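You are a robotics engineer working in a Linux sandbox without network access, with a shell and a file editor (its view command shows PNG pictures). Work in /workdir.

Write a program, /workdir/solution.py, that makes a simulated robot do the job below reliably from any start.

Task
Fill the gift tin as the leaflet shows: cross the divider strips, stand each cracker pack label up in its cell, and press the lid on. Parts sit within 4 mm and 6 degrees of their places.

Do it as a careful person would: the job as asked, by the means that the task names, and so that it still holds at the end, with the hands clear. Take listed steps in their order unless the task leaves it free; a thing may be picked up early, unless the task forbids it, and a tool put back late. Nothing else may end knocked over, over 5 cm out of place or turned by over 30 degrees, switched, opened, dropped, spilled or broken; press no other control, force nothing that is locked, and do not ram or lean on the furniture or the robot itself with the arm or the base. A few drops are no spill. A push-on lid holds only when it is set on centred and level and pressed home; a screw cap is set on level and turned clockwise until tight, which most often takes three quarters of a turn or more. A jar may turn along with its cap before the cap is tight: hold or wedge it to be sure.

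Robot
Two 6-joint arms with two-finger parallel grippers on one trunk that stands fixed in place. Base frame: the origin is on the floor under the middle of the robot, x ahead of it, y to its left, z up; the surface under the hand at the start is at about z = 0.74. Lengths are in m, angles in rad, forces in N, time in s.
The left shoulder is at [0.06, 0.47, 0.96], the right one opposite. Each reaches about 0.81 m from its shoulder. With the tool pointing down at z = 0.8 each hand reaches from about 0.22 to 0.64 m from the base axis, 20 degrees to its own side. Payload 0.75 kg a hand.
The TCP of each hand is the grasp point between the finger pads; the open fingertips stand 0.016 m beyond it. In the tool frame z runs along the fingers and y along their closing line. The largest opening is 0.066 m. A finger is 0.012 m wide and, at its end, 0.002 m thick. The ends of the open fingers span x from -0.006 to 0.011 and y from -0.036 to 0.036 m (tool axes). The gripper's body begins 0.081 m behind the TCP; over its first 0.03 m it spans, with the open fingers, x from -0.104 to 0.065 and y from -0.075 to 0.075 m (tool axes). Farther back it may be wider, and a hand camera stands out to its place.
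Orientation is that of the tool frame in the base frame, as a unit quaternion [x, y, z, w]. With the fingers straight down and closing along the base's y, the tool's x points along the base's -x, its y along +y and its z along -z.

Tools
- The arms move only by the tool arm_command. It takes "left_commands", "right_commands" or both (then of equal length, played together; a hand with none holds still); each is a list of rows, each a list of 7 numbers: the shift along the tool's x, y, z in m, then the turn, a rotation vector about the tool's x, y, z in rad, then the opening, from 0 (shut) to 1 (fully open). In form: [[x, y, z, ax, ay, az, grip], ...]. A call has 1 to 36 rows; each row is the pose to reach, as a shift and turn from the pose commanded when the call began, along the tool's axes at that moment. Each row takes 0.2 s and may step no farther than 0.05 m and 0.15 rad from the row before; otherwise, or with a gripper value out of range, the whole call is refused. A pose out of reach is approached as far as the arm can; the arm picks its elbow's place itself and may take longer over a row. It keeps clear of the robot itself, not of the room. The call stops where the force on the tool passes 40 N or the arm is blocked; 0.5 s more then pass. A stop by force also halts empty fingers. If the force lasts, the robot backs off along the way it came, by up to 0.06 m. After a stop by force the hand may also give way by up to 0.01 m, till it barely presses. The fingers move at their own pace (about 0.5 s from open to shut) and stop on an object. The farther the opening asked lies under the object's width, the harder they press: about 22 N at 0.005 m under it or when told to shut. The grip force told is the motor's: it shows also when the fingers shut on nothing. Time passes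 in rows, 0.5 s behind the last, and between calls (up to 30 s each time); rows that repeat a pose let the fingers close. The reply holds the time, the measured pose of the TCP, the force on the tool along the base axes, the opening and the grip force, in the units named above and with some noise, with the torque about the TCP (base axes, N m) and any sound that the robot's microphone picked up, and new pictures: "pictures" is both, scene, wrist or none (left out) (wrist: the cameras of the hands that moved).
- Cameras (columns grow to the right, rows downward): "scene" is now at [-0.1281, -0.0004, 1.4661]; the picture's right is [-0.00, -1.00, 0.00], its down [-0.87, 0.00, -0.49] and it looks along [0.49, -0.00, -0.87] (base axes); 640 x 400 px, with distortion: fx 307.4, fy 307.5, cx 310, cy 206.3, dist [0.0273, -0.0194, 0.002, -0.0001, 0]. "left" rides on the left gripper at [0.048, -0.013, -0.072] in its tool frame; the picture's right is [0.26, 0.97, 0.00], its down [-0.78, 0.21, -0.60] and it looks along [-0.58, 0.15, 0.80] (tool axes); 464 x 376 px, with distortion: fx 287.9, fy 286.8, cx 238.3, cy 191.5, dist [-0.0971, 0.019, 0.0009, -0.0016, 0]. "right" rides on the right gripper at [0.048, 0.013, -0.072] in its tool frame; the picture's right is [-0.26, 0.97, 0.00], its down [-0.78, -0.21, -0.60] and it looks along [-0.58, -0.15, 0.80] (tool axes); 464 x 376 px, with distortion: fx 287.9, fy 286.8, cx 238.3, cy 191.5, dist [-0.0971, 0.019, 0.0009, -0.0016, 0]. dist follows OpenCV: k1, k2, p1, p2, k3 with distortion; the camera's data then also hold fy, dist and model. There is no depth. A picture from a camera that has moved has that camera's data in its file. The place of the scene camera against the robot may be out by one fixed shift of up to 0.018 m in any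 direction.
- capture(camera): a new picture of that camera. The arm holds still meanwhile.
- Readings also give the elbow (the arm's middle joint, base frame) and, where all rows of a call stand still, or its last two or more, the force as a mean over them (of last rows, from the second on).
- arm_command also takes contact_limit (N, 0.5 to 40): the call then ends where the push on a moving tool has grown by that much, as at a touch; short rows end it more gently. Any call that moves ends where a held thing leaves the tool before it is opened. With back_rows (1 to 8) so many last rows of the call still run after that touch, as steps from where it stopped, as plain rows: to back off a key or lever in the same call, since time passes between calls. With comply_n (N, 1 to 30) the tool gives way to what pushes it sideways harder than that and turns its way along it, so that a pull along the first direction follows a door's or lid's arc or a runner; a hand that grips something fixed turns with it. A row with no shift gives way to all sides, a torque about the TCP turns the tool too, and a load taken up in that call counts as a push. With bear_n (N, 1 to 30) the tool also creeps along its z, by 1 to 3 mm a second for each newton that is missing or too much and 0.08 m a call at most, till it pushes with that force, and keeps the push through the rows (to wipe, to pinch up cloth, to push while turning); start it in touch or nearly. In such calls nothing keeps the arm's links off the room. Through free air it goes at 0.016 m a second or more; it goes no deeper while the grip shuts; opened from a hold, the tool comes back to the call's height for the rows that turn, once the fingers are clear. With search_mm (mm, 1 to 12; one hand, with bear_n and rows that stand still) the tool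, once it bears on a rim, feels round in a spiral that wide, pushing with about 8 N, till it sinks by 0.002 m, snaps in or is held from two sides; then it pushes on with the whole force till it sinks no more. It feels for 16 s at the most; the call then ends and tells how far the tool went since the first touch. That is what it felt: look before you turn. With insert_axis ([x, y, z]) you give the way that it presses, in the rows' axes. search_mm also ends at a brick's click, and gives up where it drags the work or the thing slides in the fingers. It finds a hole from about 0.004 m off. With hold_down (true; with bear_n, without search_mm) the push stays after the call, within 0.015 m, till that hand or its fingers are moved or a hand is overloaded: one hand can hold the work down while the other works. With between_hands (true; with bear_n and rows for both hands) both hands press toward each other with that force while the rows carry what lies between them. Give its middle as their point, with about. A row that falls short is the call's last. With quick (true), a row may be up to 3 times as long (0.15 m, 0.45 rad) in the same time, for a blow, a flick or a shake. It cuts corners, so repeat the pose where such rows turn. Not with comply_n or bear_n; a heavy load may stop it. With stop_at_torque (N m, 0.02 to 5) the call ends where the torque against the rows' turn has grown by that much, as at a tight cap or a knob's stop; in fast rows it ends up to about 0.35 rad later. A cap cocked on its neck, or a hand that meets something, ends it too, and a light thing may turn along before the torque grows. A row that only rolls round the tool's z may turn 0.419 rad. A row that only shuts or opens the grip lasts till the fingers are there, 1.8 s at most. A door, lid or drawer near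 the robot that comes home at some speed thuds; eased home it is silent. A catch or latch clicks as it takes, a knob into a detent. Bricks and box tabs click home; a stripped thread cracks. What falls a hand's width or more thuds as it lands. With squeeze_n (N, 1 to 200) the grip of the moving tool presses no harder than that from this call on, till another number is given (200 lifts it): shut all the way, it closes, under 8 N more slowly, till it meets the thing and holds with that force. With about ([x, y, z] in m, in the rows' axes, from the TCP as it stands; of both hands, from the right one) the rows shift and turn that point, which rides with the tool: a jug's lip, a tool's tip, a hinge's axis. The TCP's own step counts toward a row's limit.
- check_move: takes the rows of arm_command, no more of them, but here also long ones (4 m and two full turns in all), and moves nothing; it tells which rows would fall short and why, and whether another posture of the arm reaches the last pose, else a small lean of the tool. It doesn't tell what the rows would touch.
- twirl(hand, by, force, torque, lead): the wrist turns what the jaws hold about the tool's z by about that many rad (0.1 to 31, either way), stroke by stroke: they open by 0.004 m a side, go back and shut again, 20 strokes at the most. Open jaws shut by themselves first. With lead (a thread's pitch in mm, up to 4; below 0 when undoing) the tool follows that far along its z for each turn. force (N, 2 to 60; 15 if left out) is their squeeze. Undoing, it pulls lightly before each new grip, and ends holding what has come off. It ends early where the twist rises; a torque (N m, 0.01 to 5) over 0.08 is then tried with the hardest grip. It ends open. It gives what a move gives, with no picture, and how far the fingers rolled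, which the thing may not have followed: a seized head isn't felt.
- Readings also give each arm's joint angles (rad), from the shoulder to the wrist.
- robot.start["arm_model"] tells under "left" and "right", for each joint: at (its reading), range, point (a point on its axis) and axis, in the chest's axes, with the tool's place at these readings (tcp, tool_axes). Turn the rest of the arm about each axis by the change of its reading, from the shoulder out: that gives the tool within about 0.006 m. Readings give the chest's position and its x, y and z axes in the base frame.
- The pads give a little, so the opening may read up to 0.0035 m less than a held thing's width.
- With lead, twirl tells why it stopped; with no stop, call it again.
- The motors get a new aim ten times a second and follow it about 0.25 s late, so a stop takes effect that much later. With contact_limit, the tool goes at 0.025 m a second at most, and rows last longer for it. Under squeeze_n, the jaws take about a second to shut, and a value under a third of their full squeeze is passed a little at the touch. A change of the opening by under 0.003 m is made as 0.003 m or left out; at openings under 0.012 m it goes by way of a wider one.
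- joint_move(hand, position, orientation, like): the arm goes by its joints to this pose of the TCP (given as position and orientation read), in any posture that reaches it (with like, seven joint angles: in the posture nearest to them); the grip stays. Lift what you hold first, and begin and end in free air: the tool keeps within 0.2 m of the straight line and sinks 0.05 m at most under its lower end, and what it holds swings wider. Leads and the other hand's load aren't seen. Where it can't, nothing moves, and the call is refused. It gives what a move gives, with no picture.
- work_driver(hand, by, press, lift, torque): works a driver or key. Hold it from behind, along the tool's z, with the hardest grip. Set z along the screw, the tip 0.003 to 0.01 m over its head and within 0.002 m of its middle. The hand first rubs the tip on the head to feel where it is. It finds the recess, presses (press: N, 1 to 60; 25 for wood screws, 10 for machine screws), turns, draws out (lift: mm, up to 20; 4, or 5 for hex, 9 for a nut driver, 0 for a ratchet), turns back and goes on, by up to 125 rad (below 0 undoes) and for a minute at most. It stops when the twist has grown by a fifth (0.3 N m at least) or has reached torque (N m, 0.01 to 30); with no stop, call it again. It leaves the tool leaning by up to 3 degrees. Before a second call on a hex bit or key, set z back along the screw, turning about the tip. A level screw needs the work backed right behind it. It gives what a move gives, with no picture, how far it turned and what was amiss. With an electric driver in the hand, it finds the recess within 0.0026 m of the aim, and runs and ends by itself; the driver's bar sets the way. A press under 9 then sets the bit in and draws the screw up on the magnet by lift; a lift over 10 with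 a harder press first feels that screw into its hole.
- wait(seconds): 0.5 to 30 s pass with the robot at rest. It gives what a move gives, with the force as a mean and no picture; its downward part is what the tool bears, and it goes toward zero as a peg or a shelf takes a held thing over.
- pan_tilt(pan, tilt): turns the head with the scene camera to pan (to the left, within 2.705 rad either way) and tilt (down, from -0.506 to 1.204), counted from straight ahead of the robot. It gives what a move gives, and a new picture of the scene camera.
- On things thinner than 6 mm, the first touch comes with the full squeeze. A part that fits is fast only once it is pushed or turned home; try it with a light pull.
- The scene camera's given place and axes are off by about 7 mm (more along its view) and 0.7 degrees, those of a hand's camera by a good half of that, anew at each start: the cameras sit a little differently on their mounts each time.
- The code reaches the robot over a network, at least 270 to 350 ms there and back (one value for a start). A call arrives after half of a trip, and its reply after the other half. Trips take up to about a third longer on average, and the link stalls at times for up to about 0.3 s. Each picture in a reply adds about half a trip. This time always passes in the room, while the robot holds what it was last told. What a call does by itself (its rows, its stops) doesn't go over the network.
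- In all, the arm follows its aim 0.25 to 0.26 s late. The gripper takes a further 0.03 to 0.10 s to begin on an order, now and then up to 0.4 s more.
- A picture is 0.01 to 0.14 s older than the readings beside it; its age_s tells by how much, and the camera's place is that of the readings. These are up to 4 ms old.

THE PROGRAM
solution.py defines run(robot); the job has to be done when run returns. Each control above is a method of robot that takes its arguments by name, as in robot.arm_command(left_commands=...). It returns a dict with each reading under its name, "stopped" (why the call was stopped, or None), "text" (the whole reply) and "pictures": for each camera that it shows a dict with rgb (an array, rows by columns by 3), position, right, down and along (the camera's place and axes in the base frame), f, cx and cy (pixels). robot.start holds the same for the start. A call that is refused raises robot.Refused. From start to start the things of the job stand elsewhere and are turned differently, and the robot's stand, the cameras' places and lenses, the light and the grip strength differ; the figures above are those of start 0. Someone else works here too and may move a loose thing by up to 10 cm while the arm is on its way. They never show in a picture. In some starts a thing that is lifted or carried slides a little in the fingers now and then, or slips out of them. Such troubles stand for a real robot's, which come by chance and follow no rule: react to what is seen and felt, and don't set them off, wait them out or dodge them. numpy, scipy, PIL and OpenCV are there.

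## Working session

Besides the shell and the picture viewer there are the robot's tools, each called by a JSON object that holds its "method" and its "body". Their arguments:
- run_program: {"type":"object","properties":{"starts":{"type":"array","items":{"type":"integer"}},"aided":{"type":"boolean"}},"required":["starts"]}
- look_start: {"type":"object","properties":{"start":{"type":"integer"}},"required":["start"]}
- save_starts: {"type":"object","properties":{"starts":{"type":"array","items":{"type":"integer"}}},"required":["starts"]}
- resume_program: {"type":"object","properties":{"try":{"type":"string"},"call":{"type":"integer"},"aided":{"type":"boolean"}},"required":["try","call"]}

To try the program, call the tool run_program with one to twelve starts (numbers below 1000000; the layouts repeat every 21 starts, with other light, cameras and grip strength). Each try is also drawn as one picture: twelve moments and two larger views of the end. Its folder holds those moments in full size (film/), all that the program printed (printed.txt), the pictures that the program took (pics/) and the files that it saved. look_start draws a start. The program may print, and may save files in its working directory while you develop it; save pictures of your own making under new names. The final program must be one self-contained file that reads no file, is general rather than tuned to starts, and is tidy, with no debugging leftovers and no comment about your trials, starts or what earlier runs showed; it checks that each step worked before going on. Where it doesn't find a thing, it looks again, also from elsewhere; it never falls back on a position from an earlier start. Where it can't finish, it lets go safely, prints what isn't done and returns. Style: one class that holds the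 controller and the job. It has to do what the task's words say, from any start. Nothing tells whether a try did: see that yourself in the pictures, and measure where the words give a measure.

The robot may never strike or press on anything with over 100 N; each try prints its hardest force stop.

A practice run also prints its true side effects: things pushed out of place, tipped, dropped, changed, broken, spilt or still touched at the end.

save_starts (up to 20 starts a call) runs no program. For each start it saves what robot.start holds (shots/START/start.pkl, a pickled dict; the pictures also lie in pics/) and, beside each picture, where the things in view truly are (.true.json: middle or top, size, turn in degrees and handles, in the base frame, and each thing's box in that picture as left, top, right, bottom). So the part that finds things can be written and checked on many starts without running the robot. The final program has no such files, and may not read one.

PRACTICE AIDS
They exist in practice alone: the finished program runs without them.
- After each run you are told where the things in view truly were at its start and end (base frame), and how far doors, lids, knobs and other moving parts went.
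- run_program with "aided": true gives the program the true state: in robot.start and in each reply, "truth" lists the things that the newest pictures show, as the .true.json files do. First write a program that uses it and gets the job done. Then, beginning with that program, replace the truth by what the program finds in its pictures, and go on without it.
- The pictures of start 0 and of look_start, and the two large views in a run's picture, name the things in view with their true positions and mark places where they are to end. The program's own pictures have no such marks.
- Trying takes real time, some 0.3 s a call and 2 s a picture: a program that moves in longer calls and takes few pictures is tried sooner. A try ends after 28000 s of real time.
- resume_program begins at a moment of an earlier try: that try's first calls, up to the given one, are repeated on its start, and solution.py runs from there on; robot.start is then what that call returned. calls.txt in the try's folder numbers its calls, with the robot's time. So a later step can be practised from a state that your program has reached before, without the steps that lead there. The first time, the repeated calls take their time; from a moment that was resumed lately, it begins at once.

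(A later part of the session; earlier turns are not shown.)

```bash
cd /workdir; cat src/a_geometry.py src/b_vision.py
```

```text
"""Fills the gift tin: crossed divider strips, nine cracker packs, then the lid.

Things are found by fitting models of their edges to the pictures. Each fit also feeds one Kalman filter, which holds
the things' places together with the errors of the joint readings and of the cameras' mounts. Every step is checked;
after a setback the hands withdraw, all things are found anew, and the work goes on from what is seen.
"""
from functools import cache
from itertools import islice, permutations, product
from types import SimpleNamespace as Record

import cv2
import numpy as np
from numpy.linalg import inv, norm
from scipy.ndimage import gaussian_filter1d
from scipy.spatial.transform import Rotation

# The robot. Lengths are in m, angles in rad.
HANDS = ("left", "right")
SIDE = {"left": -1, "right": 1}
SHOULDER = {"left": np.array([0.06, 0.47, 0.96]), "right": np.array([0.06, -0.47, 0.96])}
UPPER_ARM, FOREARM, HAND, ELBOW_BEND = 0.30594, 0.3, 0.2, 0.1974
LOWEST = np.array([-2.95, -1.7, 0.42, -2.95, -1.79, -2.95])
HIGHEST = np.array([2.95, 1.19, 3.0, 2.95, 2.16, 2.95])
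STIFFNESS = np.array([80, 240, 240, 20, 70, 20])
WIDEST = 0.066
X, Y, Z = np.eye(3)


# Poses are 4 x 4 matrices; a twist is a shift and a rotation vector.

def unit(v):
    return np.asarray(v, float) / norm(v)


def turn(axis, angle=1.0):
    return cv2.Rodrigues(np.asarray(axis, float) * angle)[0]


def frame(rotation=np.eye(3), position=(0, 0, 0)):
    pose = np.eye(4)
    pose[:3, :3], pose[:3, 3] = rotation, position
    return pose


def shift(offset):
    return frame(position=offset)


def twist(vector):
    return frame(turn(vector[3:]), vector[:3])


def untwist(pose):
    return np.r_[pose[:3, 3], Rotation.from_matrix(pose[:3, :3]).as_rotvec()]


def carry(pose, points):
    return np.asarray(points) @ pose[:3, :3].T + pose[:3, 3]


def adjoint(pose):
    """Carries a small twist from the frame `pose` into the frame that it is given in."""
    rotation = pose[:3, :3]
    return np.block([[rotation, np.cross(pose[:3, 3], rotation.T).T], [np.zeros((3, 3)), rotation]])


def scatter(position, angle):
    """The covariance of a pose with these standard deviations."""
    return np.diag(np.r_[np.broadcast_to(position, 3), np.broadcast_to(angle, 3)] ** 2)


def upright(position, yaw):
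    return frame(turn(Z, yaw), position)


def bearing(direction):
    return np.arctan2(direction[1], direction[0])


def yaw_of(pose):
    return bearing(pose[:3, 0])


def axes(along, closing):
    """The tool's axes with the fingers pointing `along` and closing as near to `closing` as they can."""
    z = unit(along)
    y = unit(closing - z * (z @ closing))
    return np.column_stack([np.cross(y, z), y, z])


def wrap(angle, period=2 * np.pi):
    return (angle + period / 2) % period - period / 2


def eased(rows):
    """Shares of a way, for about so many even rows, that start and end gently."""
    steps = np.minimum(1, 0.3 * 1.7 ** np.minimum(np.arange(int(rows) + 4), np.arange(int(rows) + 4)[::-1]).clip(0, 5))
    return np.cumsum(steps) / steps.sum()


# The arms' geometry.

def links(hand, q):
    """The pose of the tool at joint angles q, with each joint's axis and a point on it."""
    s, shoulder = SIDE[hand], SHOULDER[hand]
    waist = turn(Z, s * q[0])
    elbow = shoulder + UPPER_ARM * waist @ turn(Y, q[1] + ELBOW_BEND)[:, 2]
    forearm = waist @ turn(Y, q[1] + q[2])
    wrist = elbow + FOREARM * forearm[:, 2]
    rolled = forearm @ turn(Z, s * q[3])
    tool = rolled @ turn(Y, q[4]) @ turn(Z, s * q[5])
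    joint_axes = [s * Z, waist[:, 1], waist[:, 1], s * forearm[:, 2], rolled[:, 1], s * tool[:, 2]]
    pivots = [shoulder, shoulder, elbow, wrist, wrist, wrist]
    return frame(tool, wrist + HAND * tool[:, 2]), np.array(joint_axes), np.array(pivots)


def jacobian(hand, q):
    pose, joint_axes, pivots = links(hand, q)
    return np.hstack([np.cross(joint_axes, pose[:3, 3] - pivots), joint_axes]).T


def weight_torques(hand, q):
    """What the arm's own weight loads each joint with, in N m."""
    pose, joint_axes, pivots = links(hand, q)
    masses = [(0.8, (pivots[1] + pivots[2]) / 2, 2), (0.73, (pivots[2] + pivots[3]) / 2, 3),
              (0.85, pivots[3] + 0.09 * pose[:3, 2], 6)]
    torques = np.zeros(6)
    for mass, centre, joints in masses:
        torques[:joints] += (np.cross(centre - pivots, -9.81 * mass * Z) * joint_axes).sum(1)[:joints]
    return torques


def joints_for(hand, pose, near=None):
    """Joint angles that put the tool at `pose`, with the wrist bent as at `near`; None if out of reach."""
    s = SIDE[hand]
    wrist = pose[:3, 3] - HAND * pose[:3, 2] - SHOULDER[hand]
    span = norm(wrist)
    if not 0.15 < span < UPPER_ARM + FOREARM:
        return None
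    heading = bearing(wrist)
    bend = np.pi - np.arccos((UPPER_ARM ** 2 + FOREARM ** 2 - span ** 2) / (2 * UPPER_ARM * FOREARM))
    slope = np.arctan2(norm(wrist[:2]), wrist[2]) - np.arccos(
        (UPPER_ARM ** 2 + span ** 2 - FOREARM ** 2) / (2 * UPPER_ARM * span))
    rest = (turn(Z, heading) @ turn(Y, slope + bend)).T @ pose[:3, :3]
    roll, pitch = np.arctan2(rest[1, 2], rest[0, 2]), np.arccos(np.clip(rest[2, 2], -1, 1))
    if abs(wrap(roll - (0 if near is None else s * near[3]))) > np.pi / 2:
        roll, pitch = wrap(roll + np.pi), -pitch
    rest = (turn(Z, roll) @ turn(Y, pitch)).T @ rest
    return np.array([s * heading, slope - ELBOW_BEND, bend + ELBOW_BEND, s * roll, pitch,
                     s * np.arctan2(rest[1, 0], rest[0, 0])])


def within_limits(q, margin=0.0):
    return q is not None and bool(np.all((q >= LOWEST + margin) & (q <= HIGHEST - margin)))


def camera_mount(hand):
    """Where the hand's camera is built to sit, in the tool frame."""
    s = SIDE[hand]
    along = unit([-0.576, -0.153 * s, 0.803])
    down = unit(np.cross(along, [-0.2566 * s, 0.9665, 0]))
    return frame(np.column_stack([np.cross(down, along), down, along]), [0.0483, 0.0129 * s, -0.0724])


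def hand_parts(opening):
    """Points on the outside of the fingers, the rail, the camera, the motor and the wrist, in the tool frame."""
    fingers = []
    for back in (0, 0.003, 0.006, 0.009, 0.012, 0.016, 0.02, 0.025, 0.031, 0.038, 0.046, 0.055, 0.065):
        near, far = 0.008 + 0.24 * back, -0.003 - 0.34 * back
        fingers += [[x, side * (opening / 2 + y), 0.016 - back] for x in (far, (far + near) / 2, near)
                    for y in (0, 0.0025 + 0.41 * back) for side in (1, -1)]
    blocks = [((-0.03, 0, 0.03), np.linspace(-0.075, 0.075, 7), (-0.075, -0.105)),
              ((0.045, 0.066), (-0.03, 0, 0.03), (-0.066, -0.095)),
              ((-0.06, -0.082, -0.104), (-0.022, 0.022), (-0.083, -0.13)),
              ((-0.04, 0, 0.04), (-0.04, 0, 0.04), (-0.14, -0.18, -0.22))]
    return [np.array(fingers)] + [np.array(list(product(*block))) for block in blocks]


@cache
def hand_points(opening):
    return np.vstack(hand_parts(opening))


def pinch(pose, lean):
    """The tool's pose that pinches the origin of `pose` from above, across its y, the fingers leaning toward its x."""
    return pose @ frame(turn(Y, -lean) @ axes(-Z, Y)) @ shift([-0.0025, 0, -0.011])


def raised(pose, height):
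    return shift(height * Z) @ pose


def hover(pose):
    """Where the tool waits and looks before it goes down to `pose`."""
    return shift(0.045 * Z - 0.04 * pose[:3, 2]) @ pose


def between(start, end, shares):
    """Poses on the straight line from `start` to `end`."""
    change = untwist(inv(start) @ end)
    return [start @ twist(change * share) for share in shares]


def strain(joints):
    """How awkward these joint angles are: near a limit, or with the wrist nearly straight."""
    q = np.atleast_2d(joints)
    room = np.minimum(q - LOWEST, HIGHEST - q).min()
    return 2 * max(0, 0.2 - room) + 2 * max(0, 0.4 - np.abs(q[:, 4]).min())


def cost_of(plan):
    return plan.cost


def require(condition, setback):
    if not condition:
        raise RuntimeError(setback)


# Pictures, and fitting edge models to them. A model gives the edges that show from an eye in its own frame.

def view_of(picture):
    stated = np.column_stack([picture["right"], picture["down"], picture["along"]])
    return Record(rgb=picture["rgb"].astype(np.float32), dist=np.array(picture["dist"], float),
                  focal=np.array([picture["f"], picture["fy"]]), centre=np.array([picture["cx"], picture["cy"]]),
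                  stated=frame(Rotation.from_matrix(stated).as_matrix(), picture["position"]), hidden=[])


def project(view, points):
    """The pixels of points given in the camera's frame."""
    depth = np.maximum(points[..., 2], 1e-3)
    x, y = points[..., 0] / depth, points[..., 1] / depth
    k1, k2, p1, p2, k3 = view.dist
    r = np.minimum(x * x + y * y, 2.0)
    gain = 1 + r * (k1 + r * (k2 + r * k3))
    return np.stack([x * gain + 2 * p1 * x * y + p2 * (r + 2 * x * x),
                     y * gain + 2 * p2 * x * y + p1 * (r + 2 * y * y)], -1) * view.focal + view.centre


def rays(view, pixels):
    target = np.asarray(pixels, float)
    found = np.concatenate([(target - view.centre) / view.focal, np.ones_like(target[..., :1])], -1)
    for _ in range(6):
        found[..., :2] += (target - project(view, found)) / view.focal
    return found


def sample(image, pixels):
    grid = np.asarray(pixels, np.float32)
    flat = grid.reshape(-1, grid.shape[-2], 2)
    found = cv2.remap(image, flat, None, cv2.INTER_LINEAR, borderMode=cv2.BORDER_REPLICATE)
    return found.reshape(grid.shape[:-1] + image.shape[2:])


def in_sight(view, points, margin=4):
    """Which points (camera frame) lie in the picture and are not hidden."""
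    pixels = project(view, points)
    size = np.array(view.rgb.shape[1::-1])
    seen = np.all((pixels > margin) & (pixels < size - 1 - margin), -1) & (points[..., 2] > 0.01)
    directions = points / norm(points, axis=-1, keepdims=True)
    for wedge in view.hidden:
        seen &= ~np.all(directions @ wedge.T > -margin / view.focal[0], -1)
    return seen


def shadow(points):
    """The planes through the camera that bound what these points (camera frame) hide."""
    flat = points[:, :2] / np.maximum(points[:, 2:], 0.01)
    corners = cv2.convexHull(flat.astype(np.float32))[:, 0]
    corners = np.column_stack([corners, np.ones(len(corners))])
    planes = np.cross(corners, np.roll(corners, 1, 0))
    return planes / norm(planes, axis=1, keepdims=True) * np.sign(planes @ corners.mean(0))[:, None]


def edge(start, end, toward, contrast, line=False, spacing=0.007):
    """Points of a straight edge: a step up in `contrast` on the `toward` side, or a thin line that stands out in it."""
    start, end = np.asarray(start, float), np.asarray(end, float)
    count = max(2, int(round(norm(end - start) / spacing)))
    points = start + np.outer((np.arange(count) + 0.5) / count, end - start)
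    return np.hstack([points, np.tile(np.r_[unit(end - start), unit(toward), contrast, line], (count, 1))])


def ring(radius, contrast, count):
    """Points of a level circle with a step up in `contrast` on its outside."""
    out = np.array([turn(Z, angle) @ X for angle in np.arange(count) * 2 * np.pi / count])
    return np.hstack([radius * out, np.cross(Z, out), out, np.tile(np.r_[contrast, 0], (count, 1))])


def moved(pose, edges):
    found = edges.copy()
    found[:, :9] = (edges[:, :9].reshape(-1, 3, 3) @ pose[:3, :3].T).reshape(-1, 9)
    found[:, :3] += pose[:3, 3]
    return found


def profiles(view, pose, model, reach):
    """How well the picture answers each visible model point at half-pixel offsets across its edge."""
    edges = model(inv(pose)[:3, 3])
    edges = edges[in_sight(view, carry(pose, edges[:, :3]))]
    if len(edges) < 6:
        return None
    placed = moved(pose, edges)
    points = placed[:, :3]
    pixels = project(view, points)
    tangent = project(view, points + 1e-4 * placed[:, 3:6]) - pixels
    normal = tangent[:, ::-1] * [1, -1] / norm(tangent, axis=1, keepdims=True)
    normal *= np.where(((project(view, points + 1e-4 * placed[:, 6:9]) - pixels) * normal).sum(1) < 0, -1, 1)[:, None]
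    offsets = np.arange(-reach - 4, reach + 4.1, 0.5)
    across = pixels[:, None] + offsets[None, :, None] * normal[:, None]
    shade = (sample(view.rgb, across) * edges[:, None, 9:12]).sum(2)
    step = 6 * gaussian_filter1d(shade, 2, order=1, mode="nearest")
    line = -24 * gaussian_filter1d(shade, 2.4, order=2, mode="nearest")
    line -= 0.5 * np.abs(np.roll(shade, 6, 1) - np.roll(shade, -6, 1))
    answer = np.where(edges[:, 12:] > 0, line, step)
    answer[~in_sight(view, rays(view, across[:, ::4]), 3).repeat(4, 1)[:, :len(offsets)]] = 0
    slopes = [((project(view, carry(pose @ twist(1e-5 * e), edges[:, :3])) - pixels) * normal).sum(1) / 1e-5
              for e in np.eye(6)]
    sharp = np.where(edges[:, 12:] > 0, -24 * gaussian_filter1d(shade, 2.4, order=2, mode="nearest"), step)
    return Record(edges=edges, answer=answer[:, 8:-8], sharp=sharp[:, 8:-8], slopes=np.array(slopes).T, reach=reach)


def best_draws(found, spread, count=3):
    """Searches the whole spread for the pose changes that bring most model points onto answers."""
    random = np.random.default_rng(0)
    root = np.linalg.cholesky(spread + 1e-14 * np.eye(6))
    rows = np.arange(len(found.edges))
    merit = np.tanh(np.maximum(found.answer, 0) / 25).astype(np.float32)

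    def scores(draws, width):
        table = np.pad(cv2.blur(cv2.dilate(merit, np.ones((1, width))), (width, 1)), ((0, 0), (1, 1)))
        table -= 0.7 * table.mean(1, keepdims=True)
        cells = np.rint(2 * (draws @ (found.slopes @ root).T + found.reach) + 1).astype(int)
        return table[rows, np.clip(cells, 0, table.shape[1] - 1)].sum(1) - 0.4 * (draws ** 2).sum(1)

    gains = found.slopes @ root
    jitter = np.linalg.cholesky(inv(gains.T @ gains / len(rows) + 40 * np.eye(6)))
    draws = random.normal(size=(12000, 6)) * 1.2
    seeds = []
    for draw in draws[np.argsort(-scores(draws, 11))[:400]]:
        if len(seeds) < 24 and all(np.sqrt(np.mean((gains @ (draw - seed)) ** 2)) > 4 for seed in seeds):
            seeds.append(draw)
    seeds = np.array(seeds)
    for width, size in ((11, 1.5), (9, 1.2), (7, 1.0), (5, 0.7), (5, 0.5), (3, 0.3)):
        draws = seeds[:, None] + size * random.normal(size=(len(seeds), 120, 6)) @ jitter.T
        draws[:, 0] = seeds
        marks = scores(draws.reshape(-1, 6), width).reshape(len(seeds), -1)
        seeds = draws[np.arange(len(seeds)), marks.argmax(1)]
    chosen = []
    for seed in seeds[np.argsort(-marks.max(1))]:
        if all(np.sqrt(np.mean((gains @ (seed - other)) ** 2)) > 2 for other in chosen):
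            chosen.append(seed)
    return [root @ seed for seed in chosen[:count]]


def snap(view, pose, model, guess, spread, reaches=(8, 5, 3, 2)):
    """Pulls the model from `pose` onto the nearest edges; `guess` and `spread` are what was known before."""
    prior = inv(spread + 1e-14 * np.eye(6))
    for reach in reaches:
        found = profiles(view, pose, model, reach)
        if found is None:
            return None
        rows, nearness = np.arange(len(found.edges)), np.exp(-np.linspace(-1, 1, found.answer.shape[1]) ** 2)
        peak = np.clip((found.answer * nearness).argmax(1), 2, found.answer.shape[1] - 3)
        peak += np.array([found.sharp[rows, peak + k] for k in (-1, 0, 1)]).argmax(0) - 1
        before, top, after = (found.sharp[rows, peak + k] for k in (-1, 0, 1))
        clear = (found.answer[rows, peak] > 7) & (top >= np.maximum(before, after))
        gaps = (peak + 0.5 * (before - after) / np.minimum(before - 2 * top + after, -1e-6)) / 2 - reach
        change, away = np.zeros(6), untwist(inv(guess) @ pose)
        for width in np.geomspace(reach, max(0.35, reach / 8), 6):
            weights = clear / (1 + ((gaps - found.slopes @ change) / width) ** 2) ** 2
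            information = found.slopes.T @ (found.slopes * weights[:, None]) / 0.5 ** 2
            change = np.linalg.solve(information + prior, found.slopes.T @ (weights * gaps) / 0.5 ** 2 - prior @ away)
        pose = pose @ twist(change)
    hits = clear & (np.abs(gaps - found.slopes @ change) < 1.0)
    away = untwist(inv(guess) @ pose)
    return Record(pose=pose, information=information, hits=hits, edges=found.edges, share=hits.mean(),
                  merit=hits.sum() - 0.3 * (~hits).sum() - 0.4 * away @ prior @ away,
                  misses=(gaps - found.slopes @ change))


def fit_model(view, guess, model, spread):
    """The pose (camera frame) at which the model's edges lie best on the picture, searched around `guess`."""
    found = profiles(view, guess, model, 2)
    if found is None:
        return None
    reach = int(np.clip(3 * np.sqrt(((found.slopes @ spread) * found.slopes).sum(1).max()), 6, 70))
    starts = [guess @ twist(change) for change in best_draws(profiles(view, guess, model, reach), spread)]
    fits = [snap(view, start, model, guess, spread) for start in starts]
    return max(filter(None, fits), key=lambda fit: fit.merit, default=None)
```

```bash
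cd /workdir; cat src/c_survey.py; sed -n 1,200p src/d_core.py
```

```text
# Finding things by their colours.
SHADES = {"table": (0.93, 0.93, 0.93), "navy": (0.4, 0.42, 0.66), "gold": (1.16, 0.94, 0.76), "card": (1.2, 1.03, 1.11),
          "wood": (0.85, 0.6, 0.45), "dark": (0.4, 0.35, 0.38), "leaf": (0.6, 0.8, 0.55)}


def tints(view):
    """The picture in multiples of the table's colour."""
    pixels = view.rgb[::3, ::3].reshape(-1, 3)
    red, green, blue = pixels.T
    table = pixels[(green > 1.04 * red) & (green < 1.35 * red) & (blue > 0.8 * green) & (blue < green) & (green > 70)]
    return view.rgb / (np.median(table, 0) if len(table) > 300 else GREEN)


def whiteness(view):
    """The view with pale card made bright and all that is coloured made dark."""
    colours = tints(view) * GREEN
    white = 2 * colours.min(2, keepdims=True) - colours.max(2, keepdims=True)
    return Record(**{**vars(view), "rgb": white.repeat(3, 2)})


def level_grid(centre, half, cell, height):
    steps = [np.arange(-round(extent / cell), round(extent / cell) + 1) * cell for extent in np.broadcast_to(half, 2)]
    x, y = np.meshgrid(centre[0] + steps[0], centre[1] + steps[1], indexing="ij")
    return np.stack([x, y, np.full_like(x, height)], -1)


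def peaks(scores, grid, least, apart):
    """The highest places of a map, best first, each at least `apart` from those before it."""
    scores, found = scores.copy(), []
    while scores.max() > least and len(found) < 12:
        best = np.unravel_index(scores.argmax(), scores.shape)
        found.append((float(scores[best]), best))
        scores[norm(grid - grid[best], axis=-1) < apart] = -np.inf
    return found


def label_scores(image, flavour, cell, blur):
    """How much each place of a top-down picture looks like the middle of a pack's top."""
    steps = np.arange(-0.03, 0.0301, cell)
    radius = np.hypot(*np.meshgrid(steps, steps))
    rings = np.array([PRINT, LABEL, FLAVOURS[flavour], CRACKER, (1, 1, 1)], np.float32)
    pattern = rings[np.digitize(radius, [0.0048, LABEL_RADIUS, PATCH_RADIUS, 0.0235])]
    pattern = cv2.GaussianBlur(pattern, (0, 0), blur / cell)
    mask = (radius < 0.0225).astype(np.float32) / np.sum(radius < 0.0225)
    colour = (pattern * mask[..., None]).sum((0, 1))
    pattern = pattern - colour
    mean = cv2.filter2D(image, -1, mask)
    variance = (cv2.filter2D(image ** 2, -1, mask) - mean ** 2).sum(2)
    match = sum(cv2.filter2D(image[..., c], -1, pattern[..., c] * mask) for c in range(3))
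    match /= np.sqrt(np.maximum(variance, 0.01) * (pattern ** 2 * mask[..., None]).sum())
    cast = norm(mean / np.maximum(mean.mean(2, keepdims=True), 0.1) - colour / colour.mean(), axis=2)
    return match - 2 * np.maximum(cast - 0.06, 0)


def find_packs(view, camera, centre, half, height, least=0.52):
    """The packs whose tops lie at this height, within `half` of `centre`, best first."""
    cell, blur = (0.0015, 0.002) if view.camera == "scene" else (0.001, 0.001)
    grid = level_grid(centre, np.add(half, 0.025), cell, height)
    points = carry(inv(camera), grid)
    image = sample(tints(view), project(view, points))
    scores = np.array([label_scores(image, flavour, cell, blur) for flavour in FLAVOURS])
    best = np.where(in_sight(view, points, 0) & np.all(np.abs(grid - centre)[..., :2] <= half, -1), scores.max(0), -1)
    return [Record(flavour=list(FLAVOURS)[scores[:, i, j].argmax()], top=grid[i, j], score=score)
            for score, (i, j) in peaks(best, grid, least, 0.042)]


def hue(colour):
    """The direction in which a colour departs from white, which glare doesn't change."""
    return unit(colour - unit(LABEL) * (unit(LABEL) @ colour))


def flavour_at(view, top):
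    """The flavour whose colour the pack with its top at this pose (camera frame) shows around its label."""
    points = carry(top, ring((LABEL_RADIUS + PATCH_RADIUS) / 2, Z, 24)[:, :3])
    colour = np.mean(sample(tints(view), project(view, points[in_sight(view, points, 0)])), 0)
    return max(FLAVOURS, key=lambda flavour: hue(colour) @ hue(FLAVOURS[flavour]))


def pack_skin():
    """Points on a pack (frame of its top), their normals, and what shows there: 0 wrapper, 1 cracker, 2 label."""
    found = []
    for depth, kind in ((0.005, 1), (0.015, 0), (0.026, 0), (0.039, 0), (0.049, 1)):
        found += [[*(PACK_RADIUS * out - depth * Z), *out, kind] for out in ring(1, Z, 20)[:, :3]]
    for radius, end, kind in ((0.0075, 1, 2), (0.0135, 1, 0), (0.0175, 1, 0), (0.008, -1, 1), (0.018, -1, 1)):
        found += [[*(radius * out - (end < 0) * PACK_HEIGHT * Z), *(end * Z), kind] for out in ring(1, Z, 10)[:, :3]]
    return np.array(found)


def skin_map(view, flavour):
    """How much each pixel looks like the flavour's wrapper, like cracker, and like the white label."""
    angle, saturation, value = cv2.split(cv2.cvtColor((tints(view) / LABEL).astype(np.float32), cv2.COLOR_RGB2HSV))
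    coloured = np.clip((saturation - 0.08) / 0.1, 0, 1)
    layers = [coloured * np.exp(-(wrap(angle - middle, 360) / width) ** 2)
              for middle, width in (HUES[flavour], HUES["cracker"])]
    return cv2.GaussianBlur(np.dstack(layers + [(1 - coloured) * (value > 0.6)]).astype(np.float32), (0, 0), 1)


def lying_axes(upward):
    """Rotations that point a pack's label along these directions and keep its y level."""
    z = upward / norm(upward, axis=-1, keepdims=True)
    y = np.cross(Z + 1e-6 * X, z)
    y /= norm(y, axis=-1, keepdims=True)
    return np.stack([np.cross(y, z), y, z], -1)


def fit_pack(sights, flavour, near, tops):
    """How a pack lies about `near`, clear of those at `tops`, and how well that suits the (view, camera) pairs."""
    random, skin = np.random.default_rng(0), pack_skin()
    maps = [skin_map(view, flavour) for view, _ in sights]

    def scores(draws):
        turned, total = lying_axes(draws[:, 3:]).swapaxes(1, 2), 0
        points, normals = draws[:, None, :3] + (skin[:, :3] + PACK_HEIGHT / 2 * Z) @ turned, skin[:, 3:6] @ turned
        for (view, camera), shades in zip(sights, maps):
            toward = camera[:3, 3] - points
            facing = np.clip(3 * (normals * toward).sum(2) / norm(toward, axis=2) - 0.3, 0, 1)
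            local = carry(inv(camera), points)
            answer = sample(shades, project(view, local))[:, np.arange(len(skin)), skin[:, 6].astype(int)]
            total += (np.where(in_sight(view, local), answer, 0.3) * facing).sum(1) / facing.sum(1)
        apart = norm(draws[:, None, :3] + PACK_HEIGHT / 2 * Z - np.reshape(tops, (-1, 3)), axis=2) > 0.042
        return total / len(sights) * apart.all(1)

    draws = np.r_[near, 0, 0, 0] + random.normal(size=(3000, 6)) * [0.014, 0.014, 0.02, 1, 1, 1]
    for size in np.geomspace(1, 0.08, 9):
        draws[:, 2] = np.maximum(draws[:, 2], TABLE + PACK_RADIUS)
        marks = scores(draws)
        seeds = draws[np.argsort(-marks)[:20]]
        seeds[:, 3:] /= norm(seeds[:, 3:], axis=1, keepdims=True)
        seeds = np.vstack([seeds, seeds[:5] * [1, 1, 1, -1, -1, -1]])
        jitter = size * random.normal(size=(500, 6)) * np.repeat([0.006, 0.25], 3)
        draws = np.vstack([seeds, seeds.repeat(20, 0) + jitter])
    best = seeds[:20].mean(0) if np.ptp(seeds[:20, 3:], axis=0).max() < 0.5 else seeds[0]
    pose = frame(lying_axes(best[3:]), best[:3]) @ shift(PACK_HEIGHT / 2 * Z)
    return Record(flavour=flavour, score=marks.max(), middle=best[:3], pose=pose)


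def wrapper_spots(view, camera, flavour):
    """Places a little above the table at which the picture shows a patch of the flavour's wrapper."""
    grid = level_grid(BENCH_MIDDLE, BENCH_HALF, 0.003, TABLE + 0.04)
    points = carry(inv(camera), grid)
    shares = cv2.blur(sample(skin_map(view, flavour)[..., 0], project(view, points)) * in_sight(view, points), (11, 11))
    return [grid[place] for _, place in peaks(shares, grid, 0.15, 0.045)]


def shade_shares(image):
    """For each pixel, how far it belongs to each of the SHADES."""
    def features(colour):
        brightness = np.maximum(colour.mean(-1, keepdims=True), 0.05)
        return np.concatenate([colour / brightness, 0.15 * np.log(brightness)], -1)
    gaps = ((features(image)[..., None, :] - features(np.array(list(SHADES.values()), np.float32))) ** 2).sum(-1)
    weights = np.exp((gaps.min(-1, keepdims=True) - gaps) / 0.004)
    return weights / weights.sum(-1, keepdims=True)


def square(x, y):
    return np.maximum(np.abs(x), np.abs(y))


# What each thing looks like from the head: (height, where in its own frame, weights of the shades there).
LOOKS = {
    "tin": [(TIN_HEIGHT, lambda x, y: square(x, y) < 0.082,
             {"gold": 0.4, "card": 0.2, "wood": 0.2, "leaf": 0.2, "navy": -0.6}),
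            (0.052, lambda x, y: (abs(x + TIN_OUTER) < 0.003) & (abs(y) < 0.088), {"navy": 0.25}),
            (0.022, lambda x, y: (abs(x + TIN_OUTER) < 0.003) & (abs(y) < 0.088), {"navy": 0.15}),
            (TIN_HEIGHT, lambda x, y: (abs(square(x, y) - 0.099) < 0.006) & (x > -0.08), {"table": 0.2})],
    "lid": [(0.056, lambda x, y: abs(square(x, y) - 0.075) < 0.02, {"navy": 1.0}),
            (0.056, lambda x, y: (abs(square(x, y) - 0.105) < 0.008) & (x > -0.08), {"navy": -0.5})],
    "rack": [(0.01, lambda x, y: (abs(x) < 0.07) & (abs(y) < 0.06), {"wood": 0.9, "card": 0.2, "gold": 0.3}),
             (0.03, lambda x, y: (abs(x) < STRIP_HALF) & (abs(abs(abs(y) - RACK_PITCH) - RACK_PITCH / 2) < 0.003),
              {"card": 0.5, "table": -0.2}),
             (0.0, lambda x, y: abs(np.maximum(abs(x) - 0.105, abs(y) - 0.08)) < 0.008, {"table": 0.2})],
}
ROUGHLY = scatter(0.007, [0.015, 0.015, 0.06])
BENCH_MIDDLE, BENCH_HALF = np.array([0.48, -0.02, 0]), np.array([0.31, 0.6])


def outlines(view, camera, thing, model, last_yaw):
    """Rough poses at which the thing may stand, best first, each turned as little from `last_yaw` as can be."""
    def misfit(pose):
        fit = fit_model(view, inv(camera) @ pose, model, ROUGHLY)
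        return -fit.merit if fit else np.inf

    cell, image = 0.004, shade_shares(tints(view))
    x, y = np.moveaxis(level_grid((0, 0), 0.16, cell, 0)[..., :2], -1, 0)
    period = np.pi if thing == "rack" else np.pi / 2
    yaws = np.arange(-period / 2, period / 2, 0.07)
    scores = 0
    for height, where, weights in LOOKS[thing]:
        grid = level_grid(BENCH_MIDDLE, BENCH_HALF, cell, TABLE + height)
        shaded = image @ np.array([weights.get(shade, 0) for shade in SHADES], np.float32)
        shaded = sample(shaded, project(view, carry(inv(camera), grid)))
        masks = [where(x * np.cos(yaw) + y * np.sin(yaw), y * np.cos(yaw) - x * np.sin(yaw)) for yaw in yaws]
        scores += np.array([cv2.filter2D(shaded, -1, mask / mask.sum(), borderType=cv2.BORDER_CONSTANT)
                            for mask in masks])
    found = peaks(scores.max(0), grid, max(0.3, 0.75 * scores.max()), 0.03)[:3]
    yaws = last_yaw + wrap(yaws - last_yaw, period)
    return sorted((upright([*grid[i, j, :2], TABLE + LID_ON_BLOCK * (thing == "lid")], yaws[scores[:, i, j].argmax()])
                   for _, (i, j) in found), key=misfit)


# Where each unknown lies in the calibration filter's state.
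SLOTS = {"left": slice(0, 15), "right": slice(15, 30), "scene": slice(30, 36),
         "tin": slice(36, 40), "rack": slice(40, 44), "lid": slice(44, 48), "pack": slice(48, 52)}

# What the hands keep clear of: the robot's own plate, and the side of the bench with the sealer and its spare bar.
CLEAR_HEIGHT, PLATE_EDGE, PLATE_TOP, SEALER_EDGE, BAR_EDGE = 0.82, 0.172, 0.833, 0.58, 0.33
BLOCK_HALF, RACK_HALF = 0.045, np.array([STRIP_HALF, 0.062])

# How things are held and carried.
PACK_GRIP_DEPTH, PACK_LIFT, PACK_RELEASE, PACK_SQUEEZE = 0.007, 0.078, 0.0535, 12
STRIP_GRIP_DEPTH, STRIP_LIFT, STRIP_ASKEW, LID_CARRY = 0.018, 0.072, 0.28, 0.895
SHUT = 0.0005
GRIP_WIDTHS = {"strip": (SHUT, 0.005), "wall": (SHUT, 0.006), "pack": (0.044, 0.056), "lid": (0.015, 0.028)}
MOST_SETBACKS = 6


class GiftTinJob:
    """Controls both arms and the cameras, and does the job with them."""

    def __init__(self, robot):
        self.robot = robot
        self.reading = robot.start
        self.aim = {hand: self.joints(hand) for hand in HANDS}
        self.adrift = {hand: np.inf for hand in HANDS}
        self.opening = {hand: WIDEST for hand in HANDS}
        lag = np.array([[0, 0, 2.2, 0], [0, -2.9, 3.5, 1.6], [0, -2.3, 3, 1], [0, -7, 2.5, 1],
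                        [0, -4, 3, 1], [0, 0, 3, 0]]) / 1000
        doubt = np.array([[0.5, 0, 1, 0], [2, 0.4, 2, 0.3], [1, 0.4, 1.5, 0.2], [1, 2, 1, 1],
                          [1, 2, 1, 1], [1, 0, 1, 0]]) / 1000
        self.lag = {hand: lag.copy() for hand in HANDS}
        self.lag_spread = {hand: np.array([np.diag(row ** 2) for row in doubt]) for hand in HANDS}
        self.mount = {hand: camera_mount(hand) for hand in HANDS}
        self.mount_fits = {hand: [] for hand in HANDS}
        arm = [0.025, 0.012, 0.012, 0.04, 0.035, 0.035] + [0.004] * 6 + [0.003] * 3
        self.state = np.zeros(52)
        self.spread = np.diag(np.array(arm + arm + [0.012] * 6 + [0.001] * 16) ** 2)
        self.load = {hand: None for hand in HANDS}
        self.scene = None
        self.block = None
        self.berth = None
        self.packs = []
        self.doubted = []
        self.racked = list(range(4))
        self.slots_up = {}
        self.seated = 0
        self.filled = {}
        self.covered = False
        self.snapped = False
        self.closed = False
        self.setbacks = 0
        self.random = np.random.default_rng(0)

    def call(self, control, **arguments):
        """Uses one of the robot's controls, keeps its readings and listens for the lid."""
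        self.reading = {**self.reading, **getattr(self.robot, control)(**arguments)}
        self.snapped |= "snap" in self.reading["text"]

    # The arms.

    def joints(self, hand):
        """The joint angles as read, refined by the finer reading of the tool's position."""
        q = np.delete(self.reading[hand + "_joint angles"], 2)
        slopes = jacobian(hand, q)[:3]
        miss = self.reading[hand + "_position"] - links(hand, q)[0][:3, 3]
        return q + slopes.T @ np.linalg.solve(slopes @ slopes.T + 0.04 * np.eye(3), miss)

    def arm_base(self, hand, state):
        return shift(SHOULDER[hand]) @ twist(state[SLOTS[hand]][6:12]) @ shift(-SHOULDER[hand])

    def tool(self, hand, q=None, state=None):
        """Where the tool truly is at joint readings q, as far as the calibration tells."""
        state = self.state if state is None else state
        q = self.joints(hand) if q is None else q
        return self.arm_base(hand, state) @ links(hand, q + state[SLOTS[hand]][:6])[0]

    def solve(self, hand, pose, near=None, margin=0.0):
        """The joint readings at which the tool truly is at `pose`, or None."""
        q = joints_for(hand, inv(self.arm_base(hand, self.state)) @ pose, near)
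        q = None if q is None else q - self.state[SLOTS[hand]][:6]
        return q if within_limits(q, margin) else None

    def lag_terms(self, hand, q, heading):
        """What each joint's lag behind its command is taken to depend on."""
        torques = weight_torques(hand, q)
        return np.column_stack([np.ones(6), torques, heading, heading * np.abs(torques)])

    def lead(self, hand, q, heading):
        """The command that brings the soft joints to q against their weight and friction."""
        return q + (self.lag[hand] * self.lag_terms(hand, q, heading)).sum(1)

    def learn_lag(self, hand, aim, heading):
        """Updates the model of the joints' lag by where the last move came to rest."""
        q = self.joints(hand)
        noises = np.array([1.2, 1.5, 3, 3, 3, 3]) / 1000
        for joint, terms in enumerate(self.lag_terms(hand, q, heading)):
            miss = aim[joint] - q[joint] - self.lag[hand][joint] @ terms
            if abs(heading[joint]) == 1 and abs(miss) < 0.015:
                spread = self.lag_spread[hand][joint] + np.diag([0.0003, 0, 0.0003, 0]) ** 2
                gain = spread @ terms / (terms @ spread @ terms + noises[joint] ** 2)
                self.lag[hand][joint] += gain * miss
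                self.lag_spread[hand][joint] = spread - np.outer(gain, terms @ spread)

    def jump(self, hand, q):
        """Goes to q by the robot's own joint move, after which the commanded pose is known exactly."""
        aim = self.lead(hand, q, np.zeros(6))
        pose = links(hand, aim)[0]
        self.call("joint_move", hand=hand, position=pose[:3, 3].tolist(), like=np.insert(aim, 2, 0).tolist(),
                  orientation=Rotation.from_matrix(pose[:3, :3]).as_quat().tolist())
        self.aim[hand], self.adrift[hand] = aim, 0

    def send(self, hand, aims, **options):
        """Commands these joint angles one after the other; tells whether all of them were run."""
        steps = [self.aim[hand]]
        for aim in aims:
            step = untwist(inv(links(hand, steps[-1])[0]) @ links(hand, aim)[0])
            count = int(max(norm(step[:3]) / 0.04, norm(step[3:]) / 0.12)) + 1
            steps += list(np.linspace(steps[-1], aim, count + 1)[1:])
        steps = steps[1:]
        while steps:
            origin, rows = inv(links(hand, self.aim[hand])[0]), []
            while steps and len(rows) < 36 and (not rows or norm(rows[-1][3:6]) < 1.9):
                self.aim[hand] = steps.pop(0)
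                rows.append([*untwist(origin @ links(hand, self.aim[hand])[0]).tolist(), self.opening[hand] / WIDEST])
            self.call("arm_command", **{hand + "_commands": rows}, **options)
            self.adrift[hand] += 1
            if self.reading["stopped"] or "out of reach" in self.reading["text"]:
                self.aim[hand], self.adrift[hand] = self.joints(hand), np.inf
                return False
        return True

    def follow(self, hand, path, free=True, **options):
        """Takes the joints along `path`, leading each by its friction, and leaves them at rest."""
        path = np.vstack([self.joints(hand), path])
        headings = np.clip(np.gradient(path, axis=0) * len(path) / 0.002, -1, 1)
        aims = [self.lead(hand, q, heading) for q, heading in zip(path, headings)]
        done = self.send(hand, aims + [aims[-1]] * 2 + [self.lead(hand, path[-1], np.zeros(6))], **options)
        if done and free and self.adrift[hand] < np.inf:
            self.learn_lag(hand, aims[-1], headings[-1])
        return done

    def route(self, hand, poses, near=None, margin=0.0):
        """The joint readings that take the tool through these poses, or None where the arm can't follow."""
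        path = []
        for pose in poses:
            near = self.solve(hand, pose, near, margin)
            if near is None or (path and np.abs(near - path[-1]).max() > 0.8):
                return None
            path.append(near)

    def settle(self, hand, pose, tolerance, free):
        """Corrects the tool's pose until it lies within `tolerance` of `pose`."""
        for _ in range(5):
            miss = untwist(inv(pose) @ self.tool(hand))
            if norm(miss[:2]) < tolerance and abs(miss[2]) < 1.5 * tolerance and norm(miss[3:]) < 14 * tolerance:
                break
            self.glide(hand, pose, free=free)

    def glide(self, hand, pose, step=0.012, tolerance=None, free=True):
        """Moves the tool in a straight line to `pose`, by `step` a row."""
        start = self.tool(hand)
        change = untwist(inv(start) @ pose)
        shares = eased(max(norm(change[:3]), 0.2 * norm(change[3:])) / step)
        path = self.route(hand, between(start, pose, shares), self.joints(hand))
        require(path is not None, f"the {hand} arm can't reach along its way")
        require(self.follow(hand, path, free), f"the {hand} arm was stopped")
        if tolerance:
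            self.settle(hand, pose, tolerance, free)

    def sinks_to(self, hand, pose):
        """Lowers the tool to `pose`, in a second go if the joints stick; tells whether it got there."""
        for _ in range(2):
            self.glide(hand, pose, 0.005, free=False)
            if self.tool(hand)[2, 3] < pose[2, 3] + 0.004:
                return True
        return False

    def work_down(self, hand, pose):
        """Lowers the tool to `pose` in short steps, each correcting the last; tells whether nothing caught."""
        drift, miss = np.zeros(3), (self.tool(hand) - pose)[:3, 3]
        while miss[2] > 0.0025:
            goal = max(-0.0015, miss[2] - (0.006 if miss[2] > 0.02 else 0.009))
            self.glide(hand, shift(goal * Z - drift) @ pose, 0.002, free=False)
            before, miss = miss, (self.tool(hand) - pose)[:3, 3]
            drift = np.clip(drift + 0.6 * miss * [1, 1, 0], -0.0015, 0.0015)
            if before[2] - miss[2] < 0.0012:
                break
        return miss[2] < 0.004

    def body(self, hand):
        """Points on the hand and on what it holds, in the tool frame."""
        load, points = self.load[hand], hand_points(WIDEST)
        return np.vstack([points, carry(load.pose, SHAPES[load.kind])]) if load else points

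    def altitude(self, pose, body):
        """How far the body at `pose` stays above the height that clears all things on the table."""
        points = carry(pose, body)
        beside = (points[:, 0] < PLATE_EDGE + 0.01) | (points[:, 1] > SEALER_EDGE)
```

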